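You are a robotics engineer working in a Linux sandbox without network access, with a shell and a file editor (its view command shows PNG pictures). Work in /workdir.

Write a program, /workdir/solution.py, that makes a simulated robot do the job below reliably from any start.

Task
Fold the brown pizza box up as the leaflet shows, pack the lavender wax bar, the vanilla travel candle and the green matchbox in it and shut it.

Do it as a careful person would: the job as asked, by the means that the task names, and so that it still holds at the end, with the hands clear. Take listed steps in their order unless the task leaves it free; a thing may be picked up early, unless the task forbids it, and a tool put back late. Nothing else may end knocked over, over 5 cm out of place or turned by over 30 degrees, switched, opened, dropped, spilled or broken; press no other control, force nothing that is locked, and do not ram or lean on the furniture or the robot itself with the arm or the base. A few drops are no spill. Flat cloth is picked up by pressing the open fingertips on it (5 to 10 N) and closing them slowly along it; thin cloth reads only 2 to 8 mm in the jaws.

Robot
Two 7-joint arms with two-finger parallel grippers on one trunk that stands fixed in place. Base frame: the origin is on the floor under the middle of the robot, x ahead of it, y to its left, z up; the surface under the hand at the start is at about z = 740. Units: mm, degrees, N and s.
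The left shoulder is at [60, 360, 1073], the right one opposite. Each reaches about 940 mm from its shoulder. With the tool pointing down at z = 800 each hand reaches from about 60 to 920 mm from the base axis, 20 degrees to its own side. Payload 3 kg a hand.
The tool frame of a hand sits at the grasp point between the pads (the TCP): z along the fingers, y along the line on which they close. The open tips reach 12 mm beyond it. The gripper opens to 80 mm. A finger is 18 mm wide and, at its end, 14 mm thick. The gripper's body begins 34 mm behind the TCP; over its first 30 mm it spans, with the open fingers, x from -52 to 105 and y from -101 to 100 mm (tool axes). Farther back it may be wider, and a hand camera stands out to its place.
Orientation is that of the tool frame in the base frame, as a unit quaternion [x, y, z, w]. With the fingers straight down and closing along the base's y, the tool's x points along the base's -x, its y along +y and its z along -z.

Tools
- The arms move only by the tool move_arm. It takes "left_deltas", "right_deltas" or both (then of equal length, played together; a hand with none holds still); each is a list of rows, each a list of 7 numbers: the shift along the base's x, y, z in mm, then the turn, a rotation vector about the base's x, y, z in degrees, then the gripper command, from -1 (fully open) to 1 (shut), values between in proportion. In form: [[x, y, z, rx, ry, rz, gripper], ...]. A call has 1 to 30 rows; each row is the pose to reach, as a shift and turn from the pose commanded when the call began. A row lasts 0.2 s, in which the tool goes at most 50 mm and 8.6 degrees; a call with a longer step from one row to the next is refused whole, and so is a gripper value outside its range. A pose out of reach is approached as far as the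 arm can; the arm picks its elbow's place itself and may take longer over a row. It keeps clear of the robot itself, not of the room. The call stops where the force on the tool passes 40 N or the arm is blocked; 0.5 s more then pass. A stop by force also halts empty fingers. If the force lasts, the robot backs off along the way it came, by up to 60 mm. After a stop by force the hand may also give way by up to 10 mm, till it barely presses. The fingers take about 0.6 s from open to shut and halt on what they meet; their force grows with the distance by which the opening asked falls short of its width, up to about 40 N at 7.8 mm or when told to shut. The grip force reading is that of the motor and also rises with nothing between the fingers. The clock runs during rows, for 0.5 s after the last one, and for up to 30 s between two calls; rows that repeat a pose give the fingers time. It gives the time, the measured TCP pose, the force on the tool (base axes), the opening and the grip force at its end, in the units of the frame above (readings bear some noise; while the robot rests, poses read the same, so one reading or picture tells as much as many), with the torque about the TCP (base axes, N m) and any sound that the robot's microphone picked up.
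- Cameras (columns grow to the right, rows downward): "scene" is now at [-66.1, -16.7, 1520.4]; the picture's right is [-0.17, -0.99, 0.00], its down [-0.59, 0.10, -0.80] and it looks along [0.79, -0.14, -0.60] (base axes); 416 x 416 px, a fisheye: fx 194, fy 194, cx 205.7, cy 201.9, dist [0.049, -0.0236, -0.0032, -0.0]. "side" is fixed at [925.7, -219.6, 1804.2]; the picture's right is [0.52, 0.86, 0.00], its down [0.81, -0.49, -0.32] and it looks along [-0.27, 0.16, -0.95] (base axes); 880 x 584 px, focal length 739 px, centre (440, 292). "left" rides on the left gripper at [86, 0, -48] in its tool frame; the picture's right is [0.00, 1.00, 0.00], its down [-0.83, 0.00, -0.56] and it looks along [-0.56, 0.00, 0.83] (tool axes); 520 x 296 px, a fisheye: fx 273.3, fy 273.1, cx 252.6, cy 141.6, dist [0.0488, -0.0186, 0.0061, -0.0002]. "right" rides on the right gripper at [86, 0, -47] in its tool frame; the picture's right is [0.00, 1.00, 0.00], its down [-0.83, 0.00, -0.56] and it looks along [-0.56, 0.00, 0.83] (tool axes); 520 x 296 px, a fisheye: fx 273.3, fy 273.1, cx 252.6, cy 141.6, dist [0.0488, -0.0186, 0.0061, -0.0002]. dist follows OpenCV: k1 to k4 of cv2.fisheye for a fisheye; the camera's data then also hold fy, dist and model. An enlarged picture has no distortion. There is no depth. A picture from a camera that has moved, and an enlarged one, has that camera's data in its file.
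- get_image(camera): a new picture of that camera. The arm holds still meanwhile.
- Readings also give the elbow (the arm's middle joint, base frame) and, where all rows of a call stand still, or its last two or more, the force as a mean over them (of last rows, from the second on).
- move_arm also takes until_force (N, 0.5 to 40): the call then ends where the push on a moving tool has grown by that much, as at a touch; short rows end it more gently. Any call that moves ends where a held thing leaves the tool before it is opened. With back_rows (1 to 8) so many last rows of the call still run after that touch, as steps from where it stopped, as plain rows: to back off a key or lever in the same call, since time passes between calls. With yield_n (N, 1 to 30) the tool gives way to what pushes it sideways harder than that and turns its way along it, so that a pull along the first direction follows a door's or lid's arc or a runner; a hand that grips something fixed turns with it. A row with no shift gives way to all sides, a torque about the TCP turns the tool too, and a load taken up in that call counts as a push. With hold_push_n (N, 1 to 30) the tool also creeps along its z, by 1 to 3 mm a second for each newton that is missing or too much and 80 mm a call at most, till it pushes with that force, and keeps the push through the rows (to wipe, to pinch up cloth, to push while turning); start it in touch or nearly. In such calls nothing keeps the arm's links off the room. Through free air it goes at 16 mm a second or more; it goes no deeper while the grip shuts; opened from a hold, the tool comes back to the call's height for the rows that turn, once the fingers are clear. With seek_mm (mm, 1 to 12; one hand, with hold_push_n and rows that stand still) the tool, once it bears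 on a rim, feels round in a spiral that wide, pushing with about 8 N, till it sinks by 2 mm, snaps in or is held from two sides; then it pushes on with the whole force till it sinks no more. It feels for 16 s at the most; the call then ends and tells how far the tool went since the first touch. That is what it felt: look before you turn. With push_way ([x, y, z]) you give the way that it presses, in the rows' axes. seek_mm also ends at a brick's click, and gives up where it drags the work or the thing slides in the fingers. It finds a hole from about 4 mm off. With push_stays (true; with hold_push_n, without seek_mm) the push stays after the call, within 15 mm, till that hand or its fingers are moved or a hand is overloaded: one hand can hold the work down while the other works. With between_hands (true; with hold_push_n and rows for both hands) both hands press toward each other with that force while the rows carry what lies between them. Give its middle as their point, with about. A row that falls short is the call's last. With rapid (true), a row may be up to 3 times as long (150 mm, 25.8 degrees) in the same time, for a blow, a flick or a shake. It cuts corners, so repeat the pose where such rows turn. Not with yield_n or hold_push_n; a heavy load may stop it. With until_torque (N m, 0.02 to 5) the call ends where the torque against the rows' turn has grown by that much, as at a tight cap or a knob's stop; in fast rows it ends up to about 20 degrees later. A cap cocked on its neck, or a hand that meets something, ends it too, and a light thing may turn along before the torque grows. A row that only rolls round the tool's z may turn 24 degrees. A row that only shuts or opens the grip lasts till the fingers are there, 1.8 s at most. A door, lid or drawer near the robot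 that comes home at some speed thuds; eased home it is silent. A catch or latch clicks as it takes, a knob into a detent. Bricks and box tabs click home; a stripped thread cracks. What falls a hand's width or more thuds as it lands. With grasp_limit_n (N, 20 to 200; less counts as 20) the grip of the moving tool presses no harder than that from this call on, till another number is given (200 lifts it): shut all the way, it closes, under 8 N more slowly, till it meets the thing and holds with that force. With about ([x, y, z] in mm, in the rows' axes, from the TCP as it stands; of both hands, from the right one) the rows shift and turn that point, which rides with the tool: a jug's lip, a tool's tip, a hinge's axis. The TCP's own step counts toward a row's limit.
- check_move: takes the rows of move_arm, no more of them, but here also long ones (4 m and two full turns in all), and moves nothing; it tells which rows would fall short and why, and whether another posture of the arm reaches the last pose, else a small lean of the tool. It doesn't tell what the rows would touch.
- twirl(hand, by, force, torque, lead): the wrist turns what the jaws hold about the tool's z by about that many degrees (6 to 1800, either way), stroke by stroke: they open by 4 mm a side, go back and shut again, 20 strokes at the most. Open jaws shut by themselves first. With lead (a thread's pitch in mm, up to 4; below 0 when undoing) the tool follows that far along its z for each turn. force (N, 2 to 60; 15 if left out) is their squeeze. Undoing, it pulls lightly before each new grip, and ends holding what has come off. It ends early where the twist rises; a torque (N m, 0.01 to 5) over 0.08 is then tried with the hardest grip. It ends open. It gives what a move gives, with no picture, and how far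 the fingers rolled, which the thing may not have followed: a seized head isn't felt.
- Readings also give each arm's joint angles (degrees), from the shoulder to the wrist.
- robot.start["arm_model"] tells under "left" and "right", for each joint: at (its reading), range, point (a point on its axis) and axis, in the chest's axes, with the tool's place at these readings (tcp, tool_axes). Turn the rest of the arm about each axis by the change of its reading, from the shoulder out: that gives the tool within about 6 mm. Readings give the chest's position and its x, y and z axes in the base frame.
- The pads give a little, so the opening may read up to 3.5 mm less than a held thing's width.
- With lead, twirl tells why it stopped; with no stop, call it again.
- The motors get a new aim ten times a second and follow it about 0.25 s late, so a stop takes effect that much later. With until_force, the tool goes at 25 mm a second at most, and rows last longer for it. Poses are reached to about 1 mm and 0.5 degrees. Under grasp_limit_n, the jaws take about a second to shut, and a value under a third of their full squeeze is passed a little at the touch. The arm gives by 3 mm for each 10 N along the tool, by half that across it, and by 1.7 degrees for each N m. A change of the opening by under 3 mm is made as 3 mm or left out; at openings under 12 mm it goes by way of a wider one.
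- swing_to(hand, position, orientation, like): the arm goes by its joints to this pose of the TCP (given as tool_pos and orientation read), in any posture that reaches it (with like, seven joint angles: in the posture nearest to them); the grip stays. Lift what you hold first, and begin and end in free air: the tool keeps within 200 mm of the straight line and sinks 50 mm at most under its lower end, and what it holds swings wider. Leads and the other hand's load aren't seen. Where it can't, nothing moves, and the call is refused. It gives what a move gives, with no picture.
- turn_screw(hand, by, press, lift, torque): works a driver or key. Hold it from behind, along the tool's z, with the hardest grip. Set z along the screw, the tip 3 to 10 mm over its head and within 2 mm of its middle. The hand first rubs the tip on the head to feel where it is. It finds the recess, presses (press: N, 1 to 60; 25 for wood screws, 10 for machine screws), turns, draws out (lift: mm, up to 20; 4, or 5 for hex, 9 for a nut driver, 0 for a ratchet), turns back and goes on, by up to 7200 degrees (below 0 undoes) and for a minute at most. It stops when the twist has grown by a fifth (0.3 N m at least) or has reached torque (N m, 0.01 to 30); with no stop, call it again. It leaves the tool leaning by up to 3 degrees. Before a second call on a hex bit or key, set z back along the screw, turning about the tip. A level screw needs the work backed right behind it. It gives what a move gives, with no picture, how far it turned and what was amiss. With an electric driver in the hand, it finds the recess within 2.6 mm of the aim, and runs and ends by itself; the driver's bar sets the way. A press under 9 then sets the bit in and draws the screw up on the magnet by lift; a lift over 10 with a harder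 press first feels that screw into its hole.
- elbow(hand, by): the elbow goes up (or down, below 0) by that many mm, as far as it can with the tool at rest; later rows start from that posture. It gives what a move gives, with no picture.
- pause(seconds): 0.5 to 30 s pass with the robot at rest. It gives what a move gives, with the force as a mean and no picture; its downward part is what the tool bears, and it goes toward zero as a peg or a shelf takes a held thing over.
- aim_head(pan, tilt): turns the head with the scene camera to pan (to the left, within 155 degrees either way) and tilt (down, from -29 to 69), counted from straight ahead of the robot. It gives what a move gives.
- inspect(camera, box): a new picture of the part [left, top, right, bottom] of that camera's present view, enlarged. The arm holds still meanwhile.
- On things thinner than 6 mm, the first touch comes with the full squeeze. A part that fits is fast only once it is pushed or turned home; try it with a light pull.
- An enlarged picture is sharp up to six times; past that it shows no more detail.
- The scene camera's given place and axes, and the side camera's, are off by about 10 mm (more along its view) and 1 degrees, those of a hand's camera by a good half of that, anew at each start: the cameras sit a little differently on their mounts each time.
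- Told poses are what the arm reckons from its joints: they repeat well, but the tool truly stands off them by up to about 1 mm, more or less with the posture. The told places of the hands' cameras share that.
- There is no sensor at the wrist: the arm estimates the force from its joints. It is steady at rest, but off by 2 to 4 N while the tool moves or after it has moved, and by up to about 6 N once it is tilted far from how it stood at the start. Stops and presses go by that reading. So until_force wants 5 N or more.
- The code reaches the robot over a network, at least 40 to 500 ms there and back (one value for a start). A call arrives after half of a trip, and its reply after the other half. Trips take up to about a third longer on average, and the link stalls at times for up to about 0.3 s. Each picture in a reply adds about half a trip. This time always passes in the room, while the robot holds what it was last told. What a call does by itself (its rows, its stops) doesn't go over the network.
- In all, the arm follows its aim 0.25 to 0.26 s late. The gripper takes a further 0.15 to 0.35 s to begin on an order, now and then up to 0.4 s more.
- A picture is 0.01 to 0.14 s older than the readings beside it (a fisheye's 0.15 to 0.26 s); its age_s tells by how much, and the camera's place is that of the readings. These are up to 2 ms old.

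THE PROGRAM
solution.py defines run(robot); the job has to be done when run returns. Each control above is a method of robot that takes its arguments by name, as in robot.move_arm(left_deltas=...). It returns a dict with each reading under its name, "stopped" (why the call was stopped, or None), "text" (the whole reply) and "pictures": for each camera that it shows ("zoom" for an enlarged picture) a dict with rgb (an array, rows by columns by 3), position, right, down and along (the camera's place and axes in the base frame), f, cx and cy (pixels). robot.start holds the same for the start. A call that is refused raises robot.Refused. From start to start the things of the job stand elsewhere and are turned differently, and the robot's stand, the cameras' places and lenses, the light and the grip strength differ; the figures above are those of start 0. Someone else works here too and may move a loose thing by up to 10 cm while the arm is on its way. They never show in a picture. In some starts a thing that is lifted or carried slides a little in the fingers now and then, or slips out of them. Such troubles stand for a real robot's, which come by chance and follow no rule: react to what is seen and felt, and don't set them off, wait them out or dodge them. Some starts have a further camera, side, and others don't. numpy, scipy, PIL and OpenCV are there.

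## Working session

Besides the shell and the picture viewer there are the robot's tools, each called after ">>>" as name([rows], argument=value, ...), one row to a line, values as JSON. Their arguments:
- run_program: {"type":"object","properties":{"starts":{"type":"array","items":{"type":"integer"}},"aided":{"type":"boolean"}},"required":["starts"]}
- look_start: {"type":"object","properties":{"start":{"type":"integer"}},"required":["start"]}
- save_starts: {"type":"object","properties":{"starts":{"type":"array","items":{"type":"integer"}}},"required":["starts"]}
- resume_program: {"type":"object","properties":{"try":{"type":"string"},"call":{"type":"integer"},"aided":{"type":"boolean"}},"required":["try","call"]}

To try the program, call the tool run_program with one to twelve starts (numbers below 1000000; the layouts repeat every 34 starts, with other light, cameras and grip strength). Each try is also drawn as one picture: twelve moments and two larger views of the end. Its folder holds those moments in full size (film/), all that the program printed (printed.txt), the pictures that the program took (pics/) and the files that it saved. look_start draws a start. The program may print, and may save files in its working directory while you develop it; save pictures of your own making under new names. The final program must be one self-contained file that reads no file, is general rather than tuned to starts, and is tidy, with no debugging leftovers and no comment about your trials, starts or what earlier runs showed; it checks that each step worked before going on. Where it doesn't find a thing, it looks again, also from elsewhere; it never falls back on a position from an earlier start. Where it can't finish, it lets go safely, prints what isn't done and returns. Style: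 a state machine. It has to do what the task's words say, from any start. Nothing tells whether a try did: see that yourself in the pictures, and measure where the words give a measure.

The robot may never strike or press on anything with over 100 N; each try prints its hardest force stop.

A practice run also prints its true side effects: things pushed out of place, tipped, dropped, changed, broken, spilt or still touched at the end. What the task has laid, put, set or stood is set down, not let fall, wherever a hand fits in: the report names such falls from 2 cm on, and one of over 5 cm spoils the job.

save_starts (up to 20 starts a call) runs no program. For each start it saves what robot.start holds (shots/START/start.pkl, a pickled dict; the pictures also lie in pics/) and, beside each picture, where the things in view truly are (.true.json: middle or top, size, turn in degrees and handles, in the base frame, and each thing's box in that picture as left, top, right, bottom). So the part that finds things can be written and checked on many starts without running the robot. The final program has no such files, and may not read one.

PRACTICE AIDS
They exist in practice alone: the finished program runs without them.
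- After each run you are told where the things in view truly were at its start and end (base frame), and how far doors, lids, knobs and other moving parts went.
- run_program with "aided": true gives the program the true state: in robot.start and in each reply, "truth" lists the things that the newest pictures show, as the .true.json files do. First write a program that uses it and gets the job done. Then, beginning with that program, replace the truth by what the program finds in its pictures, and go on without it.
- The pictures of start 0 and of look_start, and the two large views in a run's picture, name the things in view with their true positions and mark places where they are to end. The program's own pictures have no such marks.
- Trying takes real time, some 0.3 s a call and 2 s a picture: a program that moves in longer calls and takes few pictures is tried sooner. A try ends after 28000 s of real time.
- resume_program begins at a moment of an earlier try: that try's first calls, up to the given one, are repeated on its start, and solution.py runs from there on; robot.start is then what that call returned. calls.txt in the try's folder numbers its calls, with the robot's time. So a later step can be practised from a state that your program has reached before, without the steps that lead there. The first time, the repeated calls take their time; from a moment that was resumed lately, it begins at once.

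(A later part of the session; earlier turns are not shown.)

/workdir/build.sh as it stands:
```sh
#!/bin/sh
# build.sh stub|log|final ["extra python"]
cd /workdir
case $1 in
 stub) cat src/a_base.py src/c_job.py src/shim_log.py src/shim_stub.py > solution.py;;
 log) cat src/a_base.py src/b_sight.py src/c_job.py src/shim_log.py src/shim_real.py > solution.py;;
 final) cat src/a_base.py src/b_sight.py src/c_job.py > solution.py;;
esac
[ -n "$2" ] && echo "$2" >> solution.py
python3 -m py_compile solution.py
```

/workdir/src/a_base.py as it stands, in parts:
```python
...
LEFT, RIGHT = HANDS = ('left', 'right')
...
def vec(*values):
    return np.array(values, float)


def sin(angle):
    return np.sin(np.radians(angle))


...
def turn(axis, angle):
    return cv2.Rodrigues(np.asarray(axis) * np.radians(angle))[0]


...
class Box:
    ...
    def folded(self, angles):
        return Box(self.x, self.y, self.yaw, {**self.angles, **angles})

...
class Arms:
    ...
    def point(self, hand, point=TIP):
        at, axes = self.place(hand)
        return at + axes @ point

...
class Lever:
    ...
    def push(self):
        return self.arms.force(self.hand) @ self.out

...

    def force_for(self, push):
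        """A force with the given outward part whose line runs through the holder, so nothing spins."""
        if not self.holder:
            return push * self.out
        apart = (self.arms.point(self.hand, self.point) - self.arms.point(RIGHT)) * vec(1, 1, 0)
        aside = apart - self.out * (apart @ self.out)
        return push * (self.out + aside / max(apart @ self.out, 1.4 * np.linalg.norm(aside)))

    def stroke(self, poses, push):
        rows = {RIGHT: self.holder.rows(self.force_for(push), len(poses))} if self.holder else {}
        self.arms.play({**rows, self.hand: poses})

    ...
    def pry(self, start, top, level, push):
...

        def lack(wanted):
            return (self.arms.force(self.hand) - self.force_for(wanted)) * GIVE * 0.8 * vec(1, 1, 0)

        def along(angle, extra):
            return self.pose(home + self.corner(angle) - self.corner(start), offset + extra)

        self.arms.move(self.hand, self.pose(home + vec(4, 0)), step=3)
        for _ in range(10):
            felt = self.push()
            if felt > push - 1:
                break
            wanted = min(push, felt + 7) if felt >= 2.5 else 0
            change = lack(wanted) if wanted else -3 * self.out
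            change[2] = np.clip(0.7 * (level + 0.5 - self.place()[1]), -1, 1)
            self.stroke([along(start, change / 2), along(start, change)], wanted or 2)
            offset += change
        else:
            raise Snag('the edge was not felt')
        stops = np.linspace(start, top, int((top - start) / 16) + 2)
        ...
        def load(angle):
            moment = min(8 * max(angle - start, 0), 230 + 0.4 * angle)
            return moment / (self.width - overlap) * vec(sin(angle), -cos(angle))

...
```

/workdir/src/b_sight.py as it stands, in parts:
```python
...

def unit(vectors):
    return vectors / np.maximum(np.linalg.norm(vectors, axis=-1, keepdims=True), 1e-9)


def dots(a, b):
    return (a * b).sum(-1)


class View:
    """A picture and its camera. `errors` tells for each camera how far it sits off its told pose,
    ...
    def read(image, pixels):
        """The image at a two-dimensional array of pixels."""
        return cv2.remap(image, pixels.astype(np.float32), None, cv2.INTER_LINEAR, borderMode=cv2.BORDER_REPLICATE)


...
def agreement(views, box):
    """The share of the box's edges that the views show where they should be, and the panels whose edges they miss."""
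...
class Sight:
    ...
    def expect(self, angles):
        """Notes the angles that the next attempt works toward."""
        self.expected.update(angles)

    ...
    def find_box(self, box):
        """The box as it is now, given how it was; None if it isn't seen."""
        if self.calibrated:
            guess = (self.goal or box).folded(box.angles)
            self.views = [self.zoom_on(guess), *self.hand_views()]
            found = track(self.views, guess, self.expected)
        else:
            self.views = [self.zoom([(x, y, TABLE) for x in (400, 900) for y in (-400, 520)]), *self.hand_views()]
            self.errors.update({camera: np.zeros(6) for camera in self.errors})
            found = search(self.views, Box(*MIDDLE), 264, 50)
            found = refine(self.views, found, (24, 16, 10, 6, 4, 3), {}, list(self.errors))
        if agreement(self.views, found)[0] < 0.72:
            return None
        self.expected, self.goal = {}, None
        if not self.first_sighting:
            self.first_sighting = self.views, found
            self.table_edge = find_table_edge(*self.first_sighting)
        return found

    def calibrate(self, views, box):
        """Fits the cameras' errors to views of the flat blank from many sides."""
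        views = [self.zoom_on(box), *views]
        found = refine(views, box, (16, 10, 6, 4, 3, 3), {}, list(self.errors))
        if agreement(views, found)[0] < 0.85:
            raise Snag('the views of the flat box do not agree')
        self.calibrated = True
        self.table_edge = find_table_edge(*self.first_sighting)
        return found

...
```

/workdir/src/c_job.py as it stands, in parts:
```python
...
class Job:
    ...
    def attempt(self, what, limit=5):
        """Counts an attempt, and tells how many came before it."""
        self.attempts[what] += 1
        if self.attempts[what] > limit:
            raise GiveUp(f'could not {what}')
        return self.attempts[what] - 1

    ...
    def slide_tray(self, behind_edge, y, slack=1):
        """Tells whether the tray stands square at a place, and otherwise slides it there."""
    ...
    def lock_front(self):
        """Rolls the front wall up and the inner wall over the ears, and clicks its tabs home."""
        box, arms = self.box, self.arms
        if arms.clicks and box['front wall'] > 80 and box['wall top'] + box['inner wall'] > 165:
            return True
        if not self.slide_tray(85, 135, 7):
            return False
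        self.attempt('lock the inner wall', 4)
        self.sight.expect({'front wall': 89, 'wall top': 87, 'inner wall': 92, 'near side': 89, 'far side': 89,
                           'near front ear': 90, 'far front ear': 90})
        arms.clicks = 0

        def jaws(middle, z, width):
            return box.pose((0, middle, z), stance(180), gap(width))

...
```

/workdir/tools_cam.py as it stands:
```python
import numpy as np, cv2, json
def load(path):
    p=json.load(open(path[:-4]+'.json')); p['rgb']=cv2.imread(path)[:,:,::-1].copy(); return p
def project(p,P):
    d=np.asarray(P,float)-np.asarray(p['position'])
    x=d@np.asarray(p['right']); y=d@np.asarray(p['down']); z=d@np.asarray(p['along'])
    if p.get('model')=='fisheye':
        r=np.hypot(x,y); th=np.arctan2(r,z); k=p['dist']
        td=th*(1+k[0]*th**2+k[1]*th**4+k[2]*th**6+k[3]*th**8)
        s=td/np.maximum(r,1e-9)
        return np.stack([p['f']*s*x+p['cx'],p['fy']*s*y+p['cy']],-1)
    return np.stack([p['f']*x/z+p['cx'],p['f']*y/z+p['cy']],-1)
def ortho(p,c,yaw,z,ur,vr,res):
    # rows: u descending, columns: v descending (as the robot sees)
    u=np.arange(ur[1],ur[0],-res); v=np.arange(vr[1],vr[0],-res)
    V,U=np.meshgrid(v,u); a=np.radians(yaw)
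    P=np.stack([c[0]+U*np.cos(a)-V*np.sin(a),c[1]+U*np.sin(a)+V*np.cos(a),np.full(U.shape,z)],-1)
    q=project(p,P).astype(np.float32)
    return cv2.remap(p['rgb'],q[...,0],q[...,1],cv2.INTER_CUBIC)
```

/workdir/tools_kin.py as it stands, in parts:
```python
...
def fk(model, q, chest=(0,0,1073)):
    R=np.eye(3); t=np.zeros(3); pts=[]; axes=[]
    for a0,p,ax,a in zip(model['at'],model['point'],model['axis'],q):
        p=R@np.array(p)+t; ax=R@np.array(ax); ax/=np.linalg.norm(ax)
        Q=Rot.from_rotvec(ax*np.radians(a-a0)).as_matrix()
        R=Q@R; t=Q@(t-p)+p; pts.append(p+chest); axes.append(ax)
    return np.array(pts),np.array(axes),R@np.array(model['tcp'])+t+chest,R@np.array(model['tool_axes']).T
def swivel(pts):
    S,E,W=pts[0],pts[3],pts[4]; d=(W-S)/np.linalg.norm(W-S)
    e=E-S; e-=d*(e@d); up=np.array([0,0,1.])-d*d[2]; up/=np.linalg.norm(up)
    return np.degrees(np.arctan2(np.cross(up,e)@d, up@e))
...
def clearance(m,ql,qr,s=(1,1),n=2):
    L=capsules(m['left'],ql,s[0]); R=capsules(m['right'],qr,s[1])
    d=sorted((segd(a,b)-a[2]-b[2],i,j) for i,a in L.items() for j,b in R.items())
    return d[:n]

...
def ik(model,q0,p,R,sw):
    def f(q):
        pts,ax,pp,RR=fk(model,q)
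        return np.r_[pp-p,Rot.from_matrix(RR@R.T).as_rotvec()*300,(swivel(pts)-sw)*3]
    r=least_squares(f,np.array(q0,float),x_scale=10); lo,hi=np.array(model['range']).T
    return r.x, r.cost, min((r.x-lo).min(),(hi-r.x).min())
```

```bash
cd /workdir; for s in 7 12; do grep -A1 'WINGS seen' runs/070_start$s/trace.txt | grep true | cut -c1-110; done; grep 'WINGS seen' runs/067_start16/trace.txt | cut -c1-110; cat > tools_pry.py <<'E'
import pickle,sys,glob,numpy as np
from scipy.spatial.transform import Rotation as Rot
# summary of each pry: per call tip z, push, lateral, angle
for d in sys.argv[2:]:
    L=pickle.load(open(f'runs/{d}/log.pkl','rb')); part=sys.argv[1]
    rows=[];last=None
    for r in L:
        st=[x[0] for x in r['stack']]
        if 'pry' in st and r['state'] in ('WINGS',) and r['left_tool_pos'][0]>r['right_tool_pos'][0]:
            R=Rot.from_quat(r['left_orientation']).as_matrix(); p=np.array(r['left_tool_pos'])+R[:,2]*12; F=r['left_contact_force']
            if last is None or r['n']!=last+1: rows.append([])
            rows[-1].append(f"{p[2]-740:.1f}/{F[0]:.0f},{F[1]:.0f}/{r['T'][part]['now']:.0f}"); last=r['n']
    for x in rows: print(d[-10:],' '.join(x[:13]))
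E
python3 tools_pry.py "far wing" 070_start7 070_start12 067_start16 067_start1 067_start19 067_start23 067_start3 065_start2 065_start5 065_start29
```

```text
344       true 553.0 15.0 0.0 | 90 89 89 91 90 90 89 88 91 27 0 0 -0 0
374       true 550.0 15.0 1.0 | 90 89 89 91 90 90 89 88 91 94 0 0 -0 0
413       true 555.0 19.0 1.0 | 90 89 89 91 90 90 89 88 91 94 0 0 -0 0
452       true 557.0 20.0 1.0 | 90 89 89 91 90 90 89 88 91 94 24 0 -0 0
482       true 557.0 20.0 1.0 | 89 89 89 91 90 90 89 88 91 94 95 0 -0 -0
333       true 550.0 15.0 0.0 | 90 89 89 91 90 90 89 88 91 27 0 0 -0 0
363       true 547.0 13.0 0.0 | 90 89 89 91 90 90 89 88 91 94 0 0 -0 0
399       true 550.0 12.0 0.0 | 90 89 89 91 90 90 89 88 91 94 3 0 -0 0
439       true 549.0 9.0 1.0 | 90 89 89 91 90 90 89 88 91 94 29 0 -0 0
469       true 548.0 6.0 1.0 | 90 89 89 90 90 90 89 88 91 94 96 0 -0 0
353 WINGS seen 548.0 15.0 0.0 | 90 89 81 88 90 90 89 89 90 26 0 0 -0 0
383 WINGS seen 546.0 13.0 0.0 | 90 89 81 88 90 90 89 89 91 95 0 0 -0 0
400 WINGS seen 546.0 13.0 0.0 | 90 89 81 88 90 90 89 89 91 95 0 0 -0 0
427 WINGS seen 548.0 15.0 0.0 | 90 89 81 88 90 90 89 89 91 95 5 0 -0 0
459 WINGS seen 547.0 13.0 0.0 | 90 89 81 88 90 90 89 89 91 95 24 0 -0 0
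489 WINGS seen 548.0 12.0 1.0 | 89 89 81 88 90 90 89 88 91 95 95 0 -0 0
070_start7 3.0/2,-3/0 3.5/2,-2/0 4.2/10,-2/2 4.3/11,5/2 4.2/12,7/1 4.2/14,8/1 13.1/12,6/13 22.2/1,-2/0 11.0/2,-2/0 3.5/2,-2/0 5.5/7,-2/2 5.5/8,2/2 12.8/9,3/12
070_start7 2.7/1,-1/0 3.4/3,-2/1 3.7/6,2/1 4.4/10,5/2 4.3/12,7/2 3.9/15,10/1 12.8/14,9/14 21.8/1,-2/2 10.2/1,-1/2 3.7/2,-1/2 4.9/8,-2/4 5.7/8,3/5 12.4/10,6/15
70_start12 3.7/1,-0/0 4.2/5,-1/0 4.6/9,4/1 5.2/13,6/2 14.6/12,8/14 23.1/2,-1/1 11.3/-1,-1/1 4.1/0,0/1 6.9/9,0/4 14.1/9,3/14 21.4/0,-1/3 28.2/2,-0/3 33.6/2,-0/3
70_start12 3.7/1,-1/3 4.4/5,-1/3 5.3/8,4/4 5.7/12,6/5 4.8/13,9/4 13.7/10,6/17 24.2/10,8/34 11.6/-0,-1/13 4.2/1,-1/13 5.7/4,-2/14 5.5/6,2/13 5.9/8,5/14 6.0/8,5/14
67_start16 2.7/-1,0/0 3.3/0,0/0 3.9/4,1/2 4.2/8,5/2 4.6/12,5/2 3.4/13,8/1 12.8/14,8/15 18.3/0,0/5
67_start16 3.9/-0,1/5 4.5/0,2/5 4.9/5,2/5 5.4/8,3/6 5.3/9,5/6 12.0/8,6/16 19.1/10,6/27 27.0/10,5/41 33.4/7,5/55 11.6/-2,-1/24
067_start1 2.5/1,2/0 3.1/2,1/0 2.9/7,2/0 4.5/12,6/3 4.1/14,7/2 12.4/11,10/15 21.7/1,1/8 10.7/1,2/8 3.2/0,2/8 4.4/3,0/9 5.2/8,3/10 5.2/10,4/10 11.8/8,6/20
67_start19 2.3/-2,0/0 2.2/1,1/0 2.8/6,1/2 3.6/10,5/2 2.7/12,8/1 2.7/13,8/1 12.2/11,9/15 23.2/10,7/32 10.1/-3,-0/12 2.9/-2,1/12 3.3/-1,1/12 4.2/3,0/12 4.4/6,2/13
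67_start23 3.7/-0,1/0 4.1/1,1/0 4.2/6,0/1 5.1/13,5/2 4.5/12,8/1 4.0/13,9/0 13.3/12,8/14 24.1/12,10/31 10.8/-1,-0/10 4.9/0,1/10 5.6/2,0/11 5.8/6,0/11 4.9/7,4/10
067_start3 3.5/-3,-0/0 2.5/-0,0/0 2.9/7,-1/0 3.5/11,5/1 4.3/13,8/2 3.2/13,10/1 3.2/14,11/1 12.6/15,9/15 22.8/11,8/30 10.7/-3,1/11 3.6/-2,0/11 3.4/-1,2/11 4.7/5,0/13
065_start2 2.8/0,0/0 2.6/1,0/0 3.9/7,0/2 3.7/10,5/1 4.0/14,9/2 13.3/11,8/16 23.9/10,8/31 10.0/-1,-1/11 3.2/-0,0/11 4.1/0,-0/11 5.5/3,-2/13 5.3/6,3/13 4.9/8,4/12
065_start5 2.0/2,1/0 2.3/0,1/0 3.1/8,1/2 3.6/12,6/3 3.6/11,8/3 3.1/14,8/2 12.5/14,9/15 22.5/13,8/30 9.1/1,2/11 2.7/1,0/11 3.7/1,0/11 3.8/5,1/11 4.8/7,2/12
65_start29 2.4/-0,1/0 3.6/6,2/2 4.6/12,6/3 3.7/14,9/2 12.2/13,8/14 21.2/-2,-0/7 10.2/-2,0/7 3.2/2,0/7 5.4/7,0/10 5.3/8,3/10 4.3/9,6/8 12.2/9,6/20 19.3/8,4/32
```

```bash
cd /workdir; cat tools_kin.py; cat tools_near.py; cat tools_lay.py; for r in runs/06[57]_start* runs/070_start*; do echo -n "$(basename $r):$(grep -m1 'SHIFT seen' $r/trace.txt | awk '{print $4}') "; done
```

```text
import numpy as np, pickle
from scipy.spatial.transform import Rotation as Rot
def fk(model, q, chest=(0,0,1073)):
    R=np.eye(3); t=np.zeros(3); pts=[]; axes=[]
    for a0,p,ax,a in zip(model['at'],model['point'],model['axis'],q):
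        p=R@np.array(p)+t; ax=R@np.array(ax); ax/=np.linalg.norm(ax)
        Q=Rot.from_rotvec(ax*np.radians(a-a0)).as_matrix()
        R=Q@R; t=Q@(t-p)+p; pts.append(p+chest); axes.append(ax)
    return np.array(pts),np.array(axes),R@np.array(model['tcp'])+t+chest,R@np.array(model['tool_axes']).T
def swivel(pts):
    S,E,W=pts[0],pts[3],pts[4]; d=(W-S)/np.linalg.norm(W-S)
    e=E-S; e-=d*(e@d); up=np.array([0,0,1.])-d*d[2]; up/=np.linalg.norm(up)
    return np.degrees(np.arctan2(np.cross(up,e)@d, up@e))
def skeleton(model,q):
    pts,ax,p,R=fk(model,q)
    z=R[:,2]; W=pts[4]; E=pts[3]
    # link5 runs along joint 5's axis into the wrist
    a5=ax[4]*np.sign(ax[4]@(W-E))
    return dict(upper=(pts[0],E),fore=(W-a5*384,W),l6=(W,p-z*207),l7=(p-z*240,p-z*100),j6=(W-ax[5]*60,W+ax[5]*60),
                hand=(p-z*65-R[:,1]*75,p-z*65+R[:,1]*75),cam=(p-z*50,p-z*50+R[:,0]*86))
def segd(a,b):
    t=np.linspace(0,1,25)[:,None]
    A=a[0]+(a[1]-a[0])*t; B=b[0]+(b[1]-b[0])*t
    return np.linalg.norm(A[:,None]-B[None],axis=2).min()
def nearest(m,r,n=4):
    L=skeleton(m['left'],r['left_joint angles']); R=skeleton(m['right'],r['right_joint angles'])
    d=sorted((segd(a,b),i,j) for i,a in L.items() for j,b in R.items())
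    return ' '.join(f'{i}-{j}:{x:.0f}' for x,i,j in d[:n])

def capsules(model,q,s=1):
    pts,ax,p,R=fk(model,q); x,y,z=R.T; W=pts[4]; E=pts[3]
    a5=ax[4]*np.sign(ax[4]@(W-E)); a6=ax[5]*s; J=p-z*207
    return dict(fore=(W-a5*384,W-a5*210,58),plate=(W-a5*150+a6*70,W+a6*85,42),l6=(W,J,50),l6b=(J-z*35,J+z*45,46),l7=(J+z*60,J+z*90,45),
                hand=(p-z*66-y*72,p-z*66+y*72,32),block=(p-z*60,p-z*60-x*28,24),cam=(p-z*65,p-z*55+x*84,22))
def clearance(m,ql,qr,s=(1,1),n=2):
    L=capsules(m['left'],ql,s[0]); R=capsules(m['right'],qr,s[1])
    d=sorted((segd(a,b)-a[2]-b[2],i,j) for i,a in L.items() for j,b in R.items())
    return d[:n]

from scipy.optimize import least_squares
def ik(model,q0,p,R,sw):
    def f(q):
        pts,ax,pp,RR=fk(model,q)
        return np.r_[pp-p,Rot.from_matrix(RR@R.T).as_rotvec()*300,(swivel(pts)-sw)*3]
    r=least_squares(f,np.array(q0,float),x_scale=10); lo,hi=np.array(model['range']).T
    return r.x, r.cost, min((r.x-lo).min(),(hi-r.x).min())
import sys,pickle,glob,numpy as np
from tools_kin import *
d=sorted(glob.glob(f"runs/{int(sys.argv[1].split(':')[0]):03d}_start{sys.argv[1].split(':')[1]}"))[0]
L=pickle.load(open(d+'/log.pkl','rb')); m=pickle.load(open('shots/0/start.pkl','rb'))['arm_model']
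if len(sys.argv)>2:
    for r in L:
        if str(r['n']) in sys.argv[2:]:
            print(r['n'],r['state'],nearest(m,r),'swivel',[round(swivel(fk(m[h],r[h+'_joint angles'])[0])) for h in('left','right')])
else:
    best={}
    for r in L:
        if 'left_joint angles' not in r: continue
        s=nearest(m,r,3); st=[x for x in r['stack'] if x[0] not in ('call','play','go','move','run','step','run0','shift','grip','stroke','wait')]
        A=skeleton(m['left'],r['left_joint angles']); B=skeleton(m['right'],r['right_joint angles'])
        dd=min((segd(A[i],B[j]),i,j) for i in ('upper','fore','l6','j6','l7') for j in ('upper','fore','l6','j6','l7'))
        k=(r['state'],st[1][0] if len(st)>1 else '')
        if k not in best or dd[0]<best[k][0][0]: best[k]=(dd,r['n'],s)
    for k,v in best.items():
        if v[0][0]<215: print(k,f'{v[0][0]:.0f}',v[0][1:],v[1],v[2])
import json,glob,numpy as np,cv2
from tools_cam import *
def truth(s):
    T={}
    for f in glob.glob(f'shots/{s}/pics/*.true.json'):
        j=json.load(open(f))
        for t in (j['things'] if isinstance(j,dict) else j): T[t['name']]=t
    return T
if __name__=='__main__':
  tiles=[]
  for s in range(34):
    T=truth(s); b=T['brown pizza box']
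    g=[T.get(n) for n in ('lavender wax bar','vanilla travel candle','green matchbox')]
    p=load(glob.glob(f'shots/{s}/pics/*scene.png')[0])
    o=ortho(p,(0,0),0,740,(330,1050),(-760,660),4)
    print(s,'box',b['centre'][:2],b['yaw'],' '.join(f"({t['centre'][0]:.0f},{t['centre'][1]:.0f},{t['yaw']:.0f})" if t else '?' for t in g))
    cv2.putText(o,str(s),(2,14),0,0.5,(255,255,0),1); tiles.append(o)
  tiles+= [tiles[0]*0]*2
  m=np.vstack([np.hstack(tiles[i:i+4]) for i in range(0,36,4)])
  cv2.imwrite('v/lay.png',m[:,:,::-1])
065_start14:552.0 065_start2:607.0 065_start20:596.0 065_start29:597.0 065_start5:602.0 065_start9:613.0 067_start1:654.0 067_start14:552.0 067_start16:550.0 067_start19:556.0 067_start23:606.0 067_start3:552.0 070_start0:555.1 070_start10: 070_start11: 070_start12:552.4 070_start13: 070_start15: 070_start17: 070_start6: 070_start7:556.6 070_start8: 
```

```bash
cd /workdir; cat > dev2/k1.py <<'E'
import sys; sys.path.insert(0,'/workdir')
from h import *
from tools_kin import *
m=pickle.load(open('/workdir/shots/0/start.pkl','rb'))['arm_model']
for d in ('070_start0','070_start7','067_start23','067_start1'):
    L=pickle.load(open(f'/workdir/runs/{d}/log.pkl','rb'))
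    rs=[r for r in L if r['state']=='WINGS' and 'pry' in [x[0] for x in r['stack']] and r['left_tool_pos'][0]>r['right_tool_pos'][0]]
    r=rs[4]; ql,qr=r['left_joint angles'],r['right_joint angles']
    pts,ax,p,R=fk(m['left'],ql); sw=swivel(pts); print(d,'swivels',round(sw),round(swivel(fk(m['right'],qr)[0])),'elbow ql',ql[3],qr[3])
    for dv,dl in ((0,0),(-30,0),(-30,5),(-40,8)):
        o=[]
        for du in (0,-20):
            R2=turn(X,-dl)@R; tip=p+R[:,2]*12+vec(du,dv,0)
            q,c,mg=ik(m['left'],ql,tip-R2[:,2]*12,R2,sw)
            o.append(' '.join(f'{i}-{j}:{x:.0f}' for x,i,j in clearance(m,q,qr,(-1,1),3))+f' c{c:.0f} q4 {q[3]:.0f}')
        print('  ',dv,dl,' || '.join(o))
E
cd dev2; python3 k1.py
```

```text
070_start0 swivels -5 28 elbow ql 108.4 83.9
   0 0 plate-l6:33 plate-l6b:37 hand-block:52 c0 q4 108 || plate-l6:23 plate-l6b:27 hand-block:44 c0 q4 113
   -30 0 plate-l6:10 plate-l6b:12 hand-block:28 c0 q4 108 || plate-l6:-1 plate-l6b:1 hand-block:16 c0 q4 112
   -30 5 plate-l6:32 hand-block:33 plate-l6b:34 c0 q4 107 || plate-l6:21 hand-block:22 block-hand:23 c0 q4 111
   -40 8 hand-block:28 hand-hand:29 block-hand:29 c0 q4 106 || hand-block:17 block-hand:18 plate-l6:27 c0 q4 111
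070_start7 swivels -4 32 elbow ql 108.0 82.1
   0 0 plate-l6:33 plate-l6b:36 hand-block:51 c0 q4 108 || plate-l6:23 plate-l6b:26 hand-block:43 c0 q4 112
   -30 0 plate-l6:10 plate-l6b:11 hand-block:26 c0 q4 108 || plate-l6:-2 plate-l6b:1 hand-block:15 c0 q4 112
   -30 5 hand-block:31 block-hand:32 plate-l6:32 c0 q4 107 || hand-block:21 plate-l6:21 block-hand:22 c0 q4 111
   -40 8 hand-block:26 block-hand:27 hand-hand:28 c0 q4 106 || hand-block:15 block-hand:16 plate-l6:27 c0 q4 110
067_start23 swivels -12 39 elbow ql 96.7 70.6
   0 0 plate-l6:7 plate-l6b:11 plate-l7:28 c0 q4 97 || plate-l6:0 plate-l6b:4 plate-l7:23 c0 q4 102
   -30 0 plate-l6:-18 plate-l6b:-14 plate-l7:10 c0 q4 96 || plate-l6:-26 plate-l6b:-22 hand-block:5 c0 q4 101
   -30 5 plate-l6:-2 plate-l6b:1 hand-hand:22 c0 q4 96 || plate-l6:-12 plate-l6b:-8 hand-block:10 c0 q4 101
   -40 8 plate-l6:0 plate-l6b:4 hand-hand:16 c0 q4 95 || plate-l6:-10 plate-l6b:-7 hand-block:5 c0 q4 101
067_start1 swivels -9 41 elbow ql 82.9 54.2
   0 0 plate-l6:5 plate-l6b:9 plate-l7:27 c0 q4 83 || plate-l6:-3 plate-l6b:1 plate-l7:21 c0 q4 89
   -30 0 plate-l6:-20 plate-l6b:-16 plate-l7:10 c0 q4 82 || plate-l6:-29 plate-l6b:-25 plate-l7:4 c0 q4 88
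   -30 5 plate-l6:-3 plate-l6b:0 hand-block:22 c0 q4 82 || plate-l6:-13 plate-l6b:-9 hand-block:10 c0 q4 88
   -40 8 plate-l6:-1 plate-l6b:2 hand-hand:16 c0 q4 81 || plate-l6:-11 plate-l6b:-8 hand-block:5 c0 q4 88
```

```bash
cd /workdir; python3 - <<'E'
import re
p='src/a_base.py'; s=open(p).read()
old=s[s.index("    def force_for(self, push):"):s.index("    def stroke(self, poses, push):")]
new='''    def force_for(self, push):
        """A force with the given outward part. It points at the holder, so that nothing spins, as
        nearly as the friction on the card's edge allows."""
        if not self.holder:
            return push * self.out
        apart = (self.arms.point(self.hand, self.point) - self.arms.point(RIGHT)) * vec(1, 1, 0)
        aside = apart - self.out * (apart @ self.out)
        slant = min(np.linalg.norm(aside) / max(apart @ self.out, 1), 0.7)
        return push * self.out + np.clip(push * slant, -5.5, 5.5) * unit(aside)

'''
s=s.replace(old,new)
s=s.replace('''        for _ in range(10):
            felt = self.push()
            if felt > push - 1:
''','''        for tries in range(12):
            felt = self.push()
            if felt > push - max(1, tries / 3):
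''')
s=s.replace('''def sin(angle):''','''def unit(vectors):
    return vectors / np.maximum(np.linalg.norm(vectors, axis=-1, keepdims=True), 1e-9)


def dots(a, b):
    return (a * b).sum(-1)


def sin(angle):''')
open(p,'w').write(s)
p='src/b_sight.py'; s=open(p).read()
s=s.replace('''def unit(vectors):
    return vectors / np.maximum(np.linalg.norm(vectors, axis=-1, keepdims=True), 1e-9)


def dots(a, b):
    return (a * b).sum(-1)


''','')
s=s.replace("if agreement(self.views, found)[0] < 0.72:","if agreement(self.views, found)[0] < 0.68:").replace("if agreement(views, found)[0] < 0.85:","if agreement(views, found)[0] < 0.72:")
open(p,'w').write(s)
p='src/c_job.py'; s=open(p).read()
old=s[s.index("        if arms.clicks and box['front wall'] > 80"):s.index("        def jaws(middle, z, width):")]
new='''        locked = {'front wall': 89, 'wall top': 89, 'inner wall': 90}
        if arms.clicks and box['front wall'] > 80:  # unless its tabs hold, the wall springs half way back
            self.box = box.folded(locked)
            return True
        if not self.slide_tray(85, 135, 7):
            return False
        self.attempt('lock the inner wall', 4)
        self.sight.expect({**locked, 'near side': 89, 'far side': 89, 'near front ear': 90, 'far front ear': 90})
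        arms.clicks = 0

'''
s=s.replace(old,new)
open(p,'w').write(s)
E
./build.sh log
```

```text
(no output)
```

>>> run_program(starts=[40,42,44,45,47,49,51,18,21,22,24,26], aided=true)

```text
start 40: the program did not end by itself; ended at 817 s after 525 calls; force stops 1, the hardest at 40 N; side effects: none; picture: runs/071_start40/film.png
truly, at the start (base frame, mm): brown pizza box middle [585.0, -80.0, 741.0], turned -14.0 degrees; lavender wax bar middle [712.0, -317.0, 749.0], turned -173.0 degrees; brown pizza box inside top [586.0, -78.0, 743.0], turned -14.0 degrees; vanilla travel candle middle [751.0, -228.0, 751.0], turned 76.0 degrees; green matchbox middle [687.0, -433.0, 748.0], turned -178.0 degrees; brown pizza box left back ear middle [509.0, 52.0, 741.0], turned to 0.0 degrees (shut 90.0, open 0.0); brown pizza box left side middle [483.0, -55.0, 741.0], turned to 0.0 degrees (shut 90.0, open 0.0); brown pizza box left lid wing middle [544.0, 156.0, 741.0], turned to 0.0 degrees (shut 90.0, open 0.0); brown pizza box back wall middle [611.0, 28.0, 741.0], turned to -0.0 degrees (shut 90.0, open 0.0); brown pizza box lid middle [636.0, 131.0, 741.0], turned to 0.0 degrees (shut 90.0, open 0.0); brown pizza box inner wall middle [547.0, -240.0, 741.0], turned to 0.0 degrees (shut 90.0, open 0.0); brown pizza box left front ear middle [457.0, -164.0, 741.0], turned to -0.0 degrees (shut 90.0, open 0.0); brown pizza box wall top middle [553.0, -214.0, 741.0], turned to -0.0 degrees (shut 90.0, open 0.0); brown pizza box right back ear middle [714.0, 3.0, 741.0], turned to 0.0 degrees (shut 90.0, open 0.0); brown pizza box lid flap middle [660.0, 229.0, 741.0], turned to 0.0 degrees (shut 90.0, open 0.0); brown pizza box front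 wall middle [560.0, -187.0, 741.0], turned to -0.0 degrees (shut 90.0, open 0.0)
truly, at the end (base frame, mm): brown pizza box middle [564.0, 49.0, 742.0], turned 0.0 degrees; lavender wax bar middle [712.0, -317.0, 749.0], turned -173.0 degrees; brown pizza box inside top [564.0, 51.0, 743.0], turned 0.0 degrees; vanilla travel candle middle [751.0, -228.0, 751.0], turned 76.0 degrees; green matchbox middle [687.0, -433.0, 748.0], turned -178.0 degrees; brown pizza box left lid wing middle [489.0, 268.0, 760.0], turned to 94.7 degrees (shut 90.0, open 0.0); brown pizza box wall top middle [564.0, -35.0, 790.0], turned to 88.0 degrees (shut 90.0, open 0.0); brown pizza box right lid wing middle [639.0, 268.0, 760.0], turned to 96.9 degrees (shut 90.0, open 0.0); brown pizza box lid middle [565.0, 265.0, 741.0], turned to 0.1 degrees (shut 90.0, open 0.0); brown pizza box lid flap middle [565.0, 356.0, 759.0], turned to 62.1 degrees (shut 90.0, open 0.0); brown pizza box left back ear middle [510.0, 132.0, 766.0], turned to 90.7 degrees (shut 90.0, open 0.0); brown pizza box right back ear middle [619.0, 132.0, 766.0], turned to 90.4 degrees (shut 90.0, open 0.0); brown pizza box front wall middle [564.0, -38.0, 766.0], turned to 89.4 degrees (shut 90.0, open 0.0); brown pizza box back wall middle [564.0, 160.0, 742.0], turned to -0.2 degrees (shut 90.0, open 0.0); brown pizza box inner wall middle [564.0, -31.0, 766.0], turned to 91.2 degrees (shut 90.0, open 0.0); brown pizza box left front ear middle [512.0, -34.0, 766.0], turned to 89.6 degrees (shut 90.0, open 0.0)
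truly, parts that move: brown pizza box left back ear turns from 90 (shut) to 0 (open) degrees: 0 at the start, 0 to 157.9 on the way, 90.7 at the end; brown pizza box left side turns from 90 (shut) to 0 (open) degrees: 0 at the start, -0.2 to 129 on the way, 89.7 at the end; brown pizza box left lid wing turns from 90 (shut) to 0 (open) degrees: 0 at the start, 0 to 160.2 on the way, 94.7 at the end; brown pizza box back wall turns from 90 (shut) to 0 (open) degrees: -0 at the start, -0.3 to 1.1 on the way, -0.2 at the end; brown pizza box lid turns from 90 (shut) to 0 (open) degrees: 0 at the start, 0 to 0.2 on the way, 0.1 at the end; brown pizza box inner wall turns from 90 (shut) to 0 (open) degrees: 0 at the start, 0 to 107.7 on the way, 91.2 at the end; brown pizza box left front ear turns from 90 (shut) to 0 (open) degrees: -0 at the start, -0 to 148.6 on the way, 89.6 at the end; brown pizza box wall top turns from 90 (shut) to 0 (open) degrees: -0 at the start, -0.2 to 98.4 on the way, 88 at the end
folding the lid's wings up: stopped in row 3 (left hand): the force on the tool passed its limit at 40 N

start 42: the program ran to its end; ended at 983 s after 631 calls; force stops 0; side effects: none; picture: runs/071_start42/film.png
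truly, at the start (base frame, mm): brown pizza box middle [598.0, 53.0, 741.0], turned 15.0 degrees; lavender wax bar middle [723.0, -325.0, 749.0], turned -113.0 degrees; brown pizza box inside top [598.0, 54.0, 743.0], turned 15.0 degrees; vanilla travel candle middle [631.0, -417.0, 751.0], turned 172.0 degrees; green matchbox middle [598.0, -315.0, 748.0], turned 36.0 degrees; brown pizza box right side middle [700.0, 81.0, 741.0], turned to 0.0 degrees (shut 90.0, open 0.0); brown pizza box front wall middle [628.0, -54.0, 741.0], turned to -0.0 degrees (shut 90.0, open 0.0); brown pizza box right front ear middle [730.0, -28.0, 741.0], turned to -0.0 degrees (shut 90.0, open 0.0); brown pizza box wall top middle [635.0, -81.0, 741.0], turned to -0.0 degrees (shut 90.0, open 0.0); brown pizza box inner wall middle [642.0, -107.0, 741.0], turned to 0.0 degrees (shut 90.0, open 0.0); brown pizza box left side middle [497.0, 24.0, 741.0], turned to 0.0 degrees (shut 90.0, open 0.0); brown pizza box back wall middle [569.0, 159.0, 741.0], turned to -0.0 degrees (shut 90.0, open 0.0); brown pizza box right back ear middle [671.0, 187.0, 741.0], turned to 0.0 degrees (shut 90.0, open 0.0); brown pizza box left front ear middle [527.0, -84.0, 741.0], turned to -0.0 degrees (shut 90.0, open 0.0); brown pizza box left back ear middle [467.0, 131.0, 741.0], turned to 0.0 degrees (shut 90.0, open 0.0); brown pizza box lid middle [541.0, 261.0, 741.0], turned to -0.0 degrees (shut 90.0, open 0.0)
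truly, at the end (base frame, mm): brown pizza box middle [564.0, 49.0, 741.0], turned -4.0 degrees; lavender wax bar middle [596.0, 59.0, 752.0], turned -93.0 degrees; brown pizza box inside top [564.0, 51.0, 743.0], turned -4.0 degrees; vanilla travel candle middle [528.0, 30.0, 754.0], turned 78.0 degrees; green matchbox middle [534.0, 90.0, 751.0], turned 86.0 degrees; brown pizza box wall top middle [558.0, -34.0, 790.0], turned to 88.1 degrees (shut 90.0, open 0.0); brown pizza box front wall middle [558.0, -37.0, 766.0], turned to 89.4 degrees (shut 90.0, open 0.0); brown pizza box lid flap middle [558.0, -26.0, 770.0], turned to 86.9 degrees (shut 90.0, open 0.0); brown pizza box inner wall middle [558.0, -30.0, 766.0], turned to 91.0 degrees (shut 90.0, open 0.0); brown pizza box right front ear middle [610.0, -37.0, 766.0], turned to 89.6 degrees (shut 90.0, open 0.0); brown pizza box left front ear middle [505.0, -30.0, 766.0], turned to 89.6 degrees (shut 90.0, open 0.0); brown pizza box back wall middle [570.0, 137.0, 766.0], turned to 87.4 degrees (shut 90.0, open 0.0); brown pizza box lid middle [564.0, 57.0, 789.0], turned to 92.7 degrees (shut 90.0, open 0.0); brown pizza box left back ear middle [515.0, 136.0, 766.0], turned to 89.5 degrees (shut 90.0, open 0.0); brown pizza box right lid wing middle [639.0, 48.0, 771.0], turned to 96.3 degrees (shut 90.0, open 0.0); brown pizza box right side middle [645.0, 44.0, 766.0], turned to 89.2 degrees (shut 90.0, open 0.0)
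truly, parts that move: brown pizza box right side turns from 90 (shut) to 0 (open) degrees: 0 at the start, 0 to 137.4 on the way, 89.2 at the end; brown pizza box front wall turns from 90 (shut) to 0 (open) degrees: -0 at the start, -0.1 to 90.6 on the way, 89.4 at the end; brown pizza box right front ear turns from 90 (shut) to 0 (open) degrees: -0 at the start, -4 to 150.6 on the way, 89.6 at the end; brown pizza box wall top turns from 90 (shut) to 0 (open) degrees: -0 at the start, -0.2 to 98.5 on the way, 88.1 at the end; brown pizza box inner wall turns from 90 (shut) to 0 (open) degrees: 0 at the start, 0 to 109.7 on the way, 91 at the end; brown pizza box left side turns from 90 (shut) to 0 (open) degrees: 0 at the start, 0 to 128.8 on the way, 89.1 at the end; brown pizza box back wall turns from 90 (shut) to 0 (open) degrees: -0 at the start, -0.5 to 90.1 on the way, 87.4 at the end; brown pizza box right back ear turns from 90 (shut) to 0 (open) degrees: 0 at the start, -4.1 to 155 on the way, 89.5 at the end
packing the goods: the lavender wax bar is not in the fingers
The box is folded, packed and shut.

start 44: the program ran to its end; ended at 1168 s after 624 calls; force stops 0; side effects: none; picture: runs/071_start44/film.png
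truly, at the start (base frame, mm): brown pizza box middle [652.0, 23.0, 741.0], turned -7.0 degrees; lavender wax bar middle [579.0, -298.0, 749.0], turned -151.0 degrees; brown pizza box inside top [652.0, 25.0, 743.0], turned -7.0 degrees; vanilla travel candle middle [700.0, -249.0, 751.0], turned 16.0 degrees; green matchbox middle [824.0, -316.0, 748.0], turned 111.0 degrees; brown pizza box left back ear middle [560.0, 145.0, 741.0], turned to 0.0 degrees (shut 90.0, open 0.0); brown pizza box left side middle [547.0, 35.0, 741.0], turned to 0.0 degrees (shut 90.0, open 0.0); brown pizza box left lid wing middle [583.0, 252.0, 741.0], turned to 0.0 degrees (shut 90.0, open 0.0); brown pizza box back wall middle [665.0, 133.0, 741.0], turned to -0.0 degrees (shut 90.0, open 0.0); brown pizza box lid middle [677.0, 238.0, 741.0], turned to 0.0 degrees (shut 90.0, open 0.0); brown pizza box left front ear middle [534.0, -77.0, 741.0], turned to -0.0 degrees (shut 90.0, open 0.0); brown pizza box lid flap middle [689.0, 338.0, 741.0], turned to 0.0 degrees (shut 90.0, open 0.0); brown pizza box right back ear middle [770.0, 120.0, 741.0], turned to 0.0 degrees (shut 90.0, open 0.0); brown pizza box front wall middle [639.0, -87.0, 741.0], turned to -0.0 degrees (shut 90.0, open 0.0); brown pizza box right lid wing middle [773.0, 230.0, 741.0], turned to 0.0 degrees (shut 90.0, open 0.0); brown pizza box right side middle [757.0, 11.0, 741.0], turned to 0.0 degrees (shut 90.0, open 0.0)
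truly, at the end (base frame, mm): brown pizza box middle [610.0, 49.0, 741.0], turned -4.0 degrees; lavender wax bar middle [642.0, 58.0, 752.0], turned -93.0 degrees; brown pizza box inside top [610.0, 50.0, 743.0], turned -4.0 degrees; vanilla travel candle middle [574.0, 29.0, 754.0], turned -77.0 degrees; green matchbox middle [580.0, 89.0, 751.0], turned 87.0 degrees; brown pizza box wall top middle [605.0, -35.0, 790.0], turned to 88.2 degrees (shut 90.0, open 0.0); brown pizza box front wall middle [605.0, -38.0, 766.0], turned to 89.4 degrees (shut 90.0, open 0.0); brown pizza box lid flap middle [605.0, -26.0, 769.0], turned to 86.8 degrees (shut 90.0, open 0.0); brown pizza box inner wall middle [605.0, -31.0, 766.0], turned to 90.9 degrees (shut 90.0, open 0.0); brown pizza box right front ear middle [657.0, -38.0, 766.0], turned to 89.6 degrees (shut 90.0, open 0.0); brown pizza box left front ear middle [552.0, -31.0, 766.0], turned to 89.6 degrees (shut 90.0, open 0.0); brown pizza box back wall middle [616.0, 136.0, 766.0], turned to 87.4 degrees (shut 90.0, open 0.0); brown pizza box lid middle [611.0, 56.0, 789.0], turned to 92.8 degrees (shut 90.0, open 0.0); brown pizza box left back ear middle [561.0, 135.0, 766.0], turned to 89.5 degrees (shut 90.0, open 0.0); brown pizza box right back ear middle [670.0, 129.0, 766.0], turned to 89.5 degrees (shut 90.0, open 0.0); brown pizza box right lid wing middle [685.0, 48.0, 771.0], turned to 96.2 degrees (shut 90.0, open 0.0)
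truly, parts that move: brown pizza box left back ear turns from 90 (shut) to 0 (open) degrees: 0 at the start, 0 to 155.3 on the way, 89.5 at the end; brown pizza box left side turns from 90 (shut) to 0 (open) degrees: 0 at the start, -0.3 to 127.8 on the way, 89.1 at the end; brown pizza box left lid wing turns from 90 (shut) to 0 (open) degrees: 0 at the start, 0 to 161.7 on the way, 95.7 at the end; brown pizza box back wall turns from 90 (shut) to 0 (open) degrees: -0 at the start, -0.1 to 90.2 on the way, 87.4 at the end; brown pizza box lid turns from 90 (shut) to 0 (open) degrees: 0 at the start, -0.5 to 92.8 on the way, 92.8 at the end; brown pizza box left front ear turns from 90 (shut) to 0 (open) degrees: -0 at the start, -0 to 149 on the way, 89.6 at the end; brown pizza box lid flap turns from 90 (shut) to 0 (open) degrees: 0 at the start, -0.1 to 105.7 on the way, 86.8 at the end; brown pizza box right back ear turns from 90 (shut) to 0 (open) degrees: 0 at the start, -4.9 to 155.3 on the way, 89.5 at the end
packing the goods: the lavender wax bar is not in the fingers
The box is folded, packed and shut.

start 45: the program ran to its end; ended at 1247 s after 635 calls; force stops 0; side effects: none; picture: runs/071_start45/film.png
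truly, at the start (base frame, mm): brown pizza box middle [669.0, 3.0, 741.0], turned 27.0 degrees; lavender wax bar middle [744.0, -364.0, 749.0], turned -7.0 degrees; brown pizza box inside top [668.0, 5.0, 743.0], turned 27.0 degrees; vanilla travel candle middle [610.0, -255.0, 751.0], turned 92.0 degrees; green matchbox middle [591.0, -419.0, 748.0], turned 114.0 degrees; brown pizza box back wall middle [619.0, 102.0, 741.0], turned to -0.0 degrees (shut 90.0, open 0.0); brown pizza box lid middle [572.0, 196.0, 741.0], turned to -0.0 degrees (shut 90.0, open 0.0); brown pizza box right lid wing middle [656.0, 242.0, 741.0], turned to 0.0 degrees (shut 90.0, open 0.0); brown pizza box right back ear middle [714.0, 149.0, 741.0], turned to 0.0 degrees (shut 90.0, open 0.0); brown pizza box left lid wing middle [485.0, 156.0, 741.0], turned to 0.0 degrees (shut 90.0, open 0.0); brown pizza box left back ear middle [525.0, 54.0, 741.0], turned to 0.0 degrees (shut 90.0, open 0.0); brown pizza box lid flap middle [526.0, 286.0, 741.0], turned to 0.0 degrees (shut 90.0, open 0.0); brown pizza box right side middle [764.0, 51.0, 741.0], turned to 0.0 degrees (shut 90.0, open 0.0); brown pizza box left side middle [575.0, -44.0, 741.0], turned to 0.0 degrees (shut 90.0, open 0.0); brown pizza box front wall middle [719.0, -96.0, 741.0], turned to -0.0 degrees (shut 90.0, open 0.0); brown pizza box left front ear middle [626.0, -145.0, 741.0], turned to -0.0 degrees (shut 90.0, open 0.0)
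truly, at the end (base frame, mm): brown pizza box middle [618.0, 47.0, 741.0], turned -2.0 degrees; lavender wax bar middle [649.0, 59.0, 752.0], turned -92.0 degrees; brown pizza box inside top [618.0, 49.0, 743.0], turned -2.0 degrees; vanilla travel candle middle [584.0, 26.0, 754.0], turned 0.0 degrees; green matchbox middle [587.0, 87.0, 751.0], turned 88.0 degrees; brown pizza box wall top middle [615.0, -37.0, 790.0], turned to 87.9 degrees (shut 90.0, open 0.0); brown pizza box lid flap middle [615.0, -28.0, 771.0], turned to 87.2 degrees (shut 90.0, open 0.0); brown pizza box front wall middle [614.0, -40.0, 766.0], turned to 89.4 degrees (shut 90.0, open 0.0); brown pizza box inner wall middle [615.0, -33.0, 766.0], turned to 91.2 degrees (shut 90.0, open 0.0); brown pizza box right front ear middle [667.0, -39.0, 766.0], turned to 89.6 degrees (shut 90.0, open 0.0); brown pizza box left front ear middle [562.0, -34.0, 766.0], turned to 89.6 degrees (shut 90.0, open 0.0); brown pizza box back wall middle [622.0, 135.0, 766.0], turned to 87.4 degrees (shut 90.0, open 0.0); brown pizza box lid middle [618.0, 54.0, 790.0], turned to 92.3 degrees (shut 90.0, open 0.0); brown pizza box left back ear middle [567.0, 132.0, 766.0], turned to 89.4 degrees (shut 90.0, open 0.0); brown pizza box right side middle [700.0, 44.0, 766.0], turned to 89.2 degrees (shut 90.0, open 0.0); brown pizza box left lid wing middle [543.0, 54.0, 771.0], turned to 94.5 degrees (shut 90.0, open 0.0)
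truly, parts that move: brown pizza box back wall turns from 90 (shut) to 0 (open) degrees: -0 at the start, -0.2 to 90.5 on the way, 87.4 at the end; brown pizza box lid turns from 90 (shut) to 0 (open) degrees: -0 at the start, -0.5 to 92.3 on the way, 92.3 at the end; brown pizza box right lid wing turns from 90 (shut) to 0 (open) degrees: 0 at the start, 0 to 163.4 on the way, 97.4 at the end; brown pizza box right back ear turns from 90 (shut) to 0 (open) degrees: 0 at the start, -4.7 to 154.5 on the way, 89.4 at the end; brown pizza box left lid wing turns from 90 (shut) to 0 (open) degrees: 0 at the start, 0 to 159.8 on the way, 94.5 at the end; brown pizza box left back ear turns from 90 (shut) to 0 (open) degrees: 0 at the start, 0 to 156.7 on the way, 89.4 at the end; brown pizza box lid flap turns from 90 (shut) to 0 (open) degrees: 0 at the start, -0.1 to 109.2 on the way, 87.2 at the end; brown pizza box right side turns from 90 (shut) to 0 (open) degrees: 0 at the start, 0 to 137.8 on the way, 89.2 at the end
The box is folded, packed and shut.

start 47: the program ran to its end; ended at 1125 s after 610 calls; force stops 0; side effects: none; picture: runs/071_start47/film.png
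truly, at the start (base frame, mm): brown pizza box middle [696.0, -19.0, 741.0], turned 19.0 degrees; lavender wax bar middle [806.0, -329.0, 749.0], turned -148.0 degrees; brown pizza box inside top [695.0, -18.0, 743.0], turned 19.0 degrees; vanilla travel candle middle [696.0, -282.0, 751.0], turned 169.0 degrees; green matchbox middle [617.0, -387.0, 748.0], turned 29.0 degrees; brown pizza box left back ear middle [560.0, 50.0, 741.0], turned to 0.0 degrees (shut 90.0, open 0.0); brown pizza box left lid wing middle [533.0, 156.0, 741.0], turned to 0.0 degrees (shut 90.0, open 0.0); brown pizza box left side middle [596.0, -54.0, 741.0], turned to 0.0 degrees (shut 90.0, open 0.0); brown pizza box back wall middle [659.0, 85.0, 741.0], turned to -0.0 degrees (shut 90.0, open 0.0); brown pizza box lid middle [624.0, 185.0, 741.0], turned to -0.0 degrees (shut 90.0, open 0.0); brown pizza box left front ear middle [633.0, -160.0, 741.0], turned to -0.0 degrees (shut 90.0, open 0.0); brown pizza box lid flap middle [591.0, 280.0, 741.0], turned to 0.0 degrees (shut 90.0, open 0.0); brown pizza box right lid wing middle [714.0, 219.0, 741.0], turned to 0.0 degrees (shut 90.0, open 0.0); brown pizza box right back ear middle [759.0, 119.0, 741.0], turned to 0.0 degrees (shut 90.0, open 0.0); brown pizza box front wall middle [732.0, -124.0, 741.0], turned to -0.0 degrees (shut 90.0, open 0.0); brown pizza box right side middle [795.0, 15.0, 741.0], turned to 0.0 degrees (shut 90.0, open 0.0)
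truly, at the end (base frame, mm): brown pizza box middle [663.0, 49.0, 741.0], turned -4.0 degrees; lavender wax bar middle [695.0, 58.0, 752.0], turned -93.0 degrees; brown pizza box inside top [663.0, 50.0, 743.0], turned -4.0 degrees; vanilla travel candle middle [628.0, 28.0, 754.0], turned 76.0 degrees; green matchbox middle [633.0, 91.0, 751.0], turned 86.0 degrees; brown pizza box wall top middle [657.0, -35.0, 790.0], turned to 88.3 degrees (shut 90.0, open 0.0); brown pizza box front wall middle [657.0, -38.0, 766.0], turned to 89.4 degrees (shut 90.0, open 0.0); brown pizza box lid flap middle [658.0, -26.0, 770.0], turned to 87.0 degrees (shut 90.0, open 0.0); brown pizza box inner wall middle [658.0, -31.0, 766.0], turned to 90.9 degrees (shut 90.0, open 0.0); brown pizza box right front ear middle [710.0, -38.0, 766.0], turned to 89.6 degrees (shut 90.0, open 0.0); brown pizza box left front ear middle [605.0, -31.0, 766.0], turned to 89.6 degrees (shut 90.0, open 0.0); brown pizza box back wall middle [669.0, 136.0, 766.0], turned to 87.4 degrees (shut 90.0, open 0.0); brown pizza box lid middle [664.0, 56.0, 789.0], turned to 92.6 degrees (shut 90.0, open 0.0); brown pizza box left back ear middle [614.0, 136.0, 766.0], turned to 89.4 degrees (shut 90.0, open 0.0); brown pizza box right back ear middle [724.0, 128.0, 766.0], turned to 89.4 degrees (shut 90.0, open 0.0); brown pizza box right lid wing middle [738.0, 47.0, 771.0], turned to 96.9 degrees (shut 90.0, open 0.0)
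truly, parts that move: brown pizza box left back ear turns from 90 (shut) to 0 (open) degrees: 0 at the start, 0 to 153.4 on the way, 89.4 at the end; brown pizza box left lid wing turns from 90 (shut) to 0 (open) degrees: 0 at the start, 0 to 158.7 on the way, 93.9 at the end; brown pizza box left side turns from 90 (shut) to 0 (open) degrees: 0 at the start, -0.7 to 128.3 on the way, 89.1 at the end; brown pizza box back wall turns from 90 (shut) to 0 (open) degrees: -0 at the start, -0.3 to 90.5 on the way, 87.4 at the end; brown pizza box lid turns from 90 (shut) to 0 (open) degrees: -0 at the start, -0.6 to 92.6 on the way, 92.6 at the end; brown pizza box left front ear turns from 90 (shut) to 0 (open) degrees: -0 at the start, -0 to 150 on the way, 89.6 at the end; brown pizza box lid flap turns from 90 (shut) to 0 (open) degrees: 0 at the start, 0 to 108.3 on the way, 87 at the end; brown pizza box right lid wing turns from 90 (shut) to 0 (open) degrees: 0 at the start, 0 to 164.2 on the way, 96.9 at the end
The box is folded, packed and shut.

start 49: the program ran to its end; ended at 998 s after 628 calls; force stops 0; side effects: none; picture: runs/071_start49/film.png
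truly, at the start (base frame, mm): brown pizza box middle [592.0, -96.0, 741.0], turned 27.0 degrees; lavender wax bar middle [768.0, -377.0, 749.0], turned 80.0 degrees; brown pizza box inside top [591.0, -95.0, 743.0], turned 27.0 degrees; vanilla travel candle middle [580.0, -390.0, 751.0], turned 166.0 degrees; green matchbox middle [769.0, -204.0, 748.0], turned -60.0 degrees; brown pizza box left lid wing middle [406.0, 55.0, 741.0], turned to 0.0 degrees (shut 90.0, open 0.0); brown pizza box lid middle [492.0, 96.0, 741.0], turned to -0.0 degrees (shut 90.0, open 0.0); brown pizza box left back ear middle [447.0, -47.0, 741.0], turned to 0.0 degrees (shut 90.0, open 0.0); brown pizza box lid flap middle [446.0, 186.0, 741.0], turned to 0.0 degrees (shut 90.0, open 0.0); brown pizza box back wall middle [541.0, 2.0, 741.0], turned to -0.0 degrees (shut 90.0, open 0.0); brown pizza box left front ear middle [549.0, -245.0, 741.0], turned to -0.0 degrees (shut 90.0, open 0.0); brown pizza box right lid wing middle [576.0, 143.0, 741.0], turned to 0.0 degrees (shut 90.0, open 0.0); brown pizza box left side middle [498.0, -145.0, 741.0], turned to 0.0 degrees (shut 90.0, open 0.0); brown pizza box right back ear middle [635.0, 50.0, 741.0], turned to 0.0 degrees (shut 90.0, open 0.0); brown pizza box inner wall middle [667.0, -243.0, 741.0], turned to 0.0 degrees (shut 90.0, open 0.0); brown pizza box wall top middle [655.0, -219.0, 741.0], turned to -0.0 degrees (shut 90.0, open 0.0)
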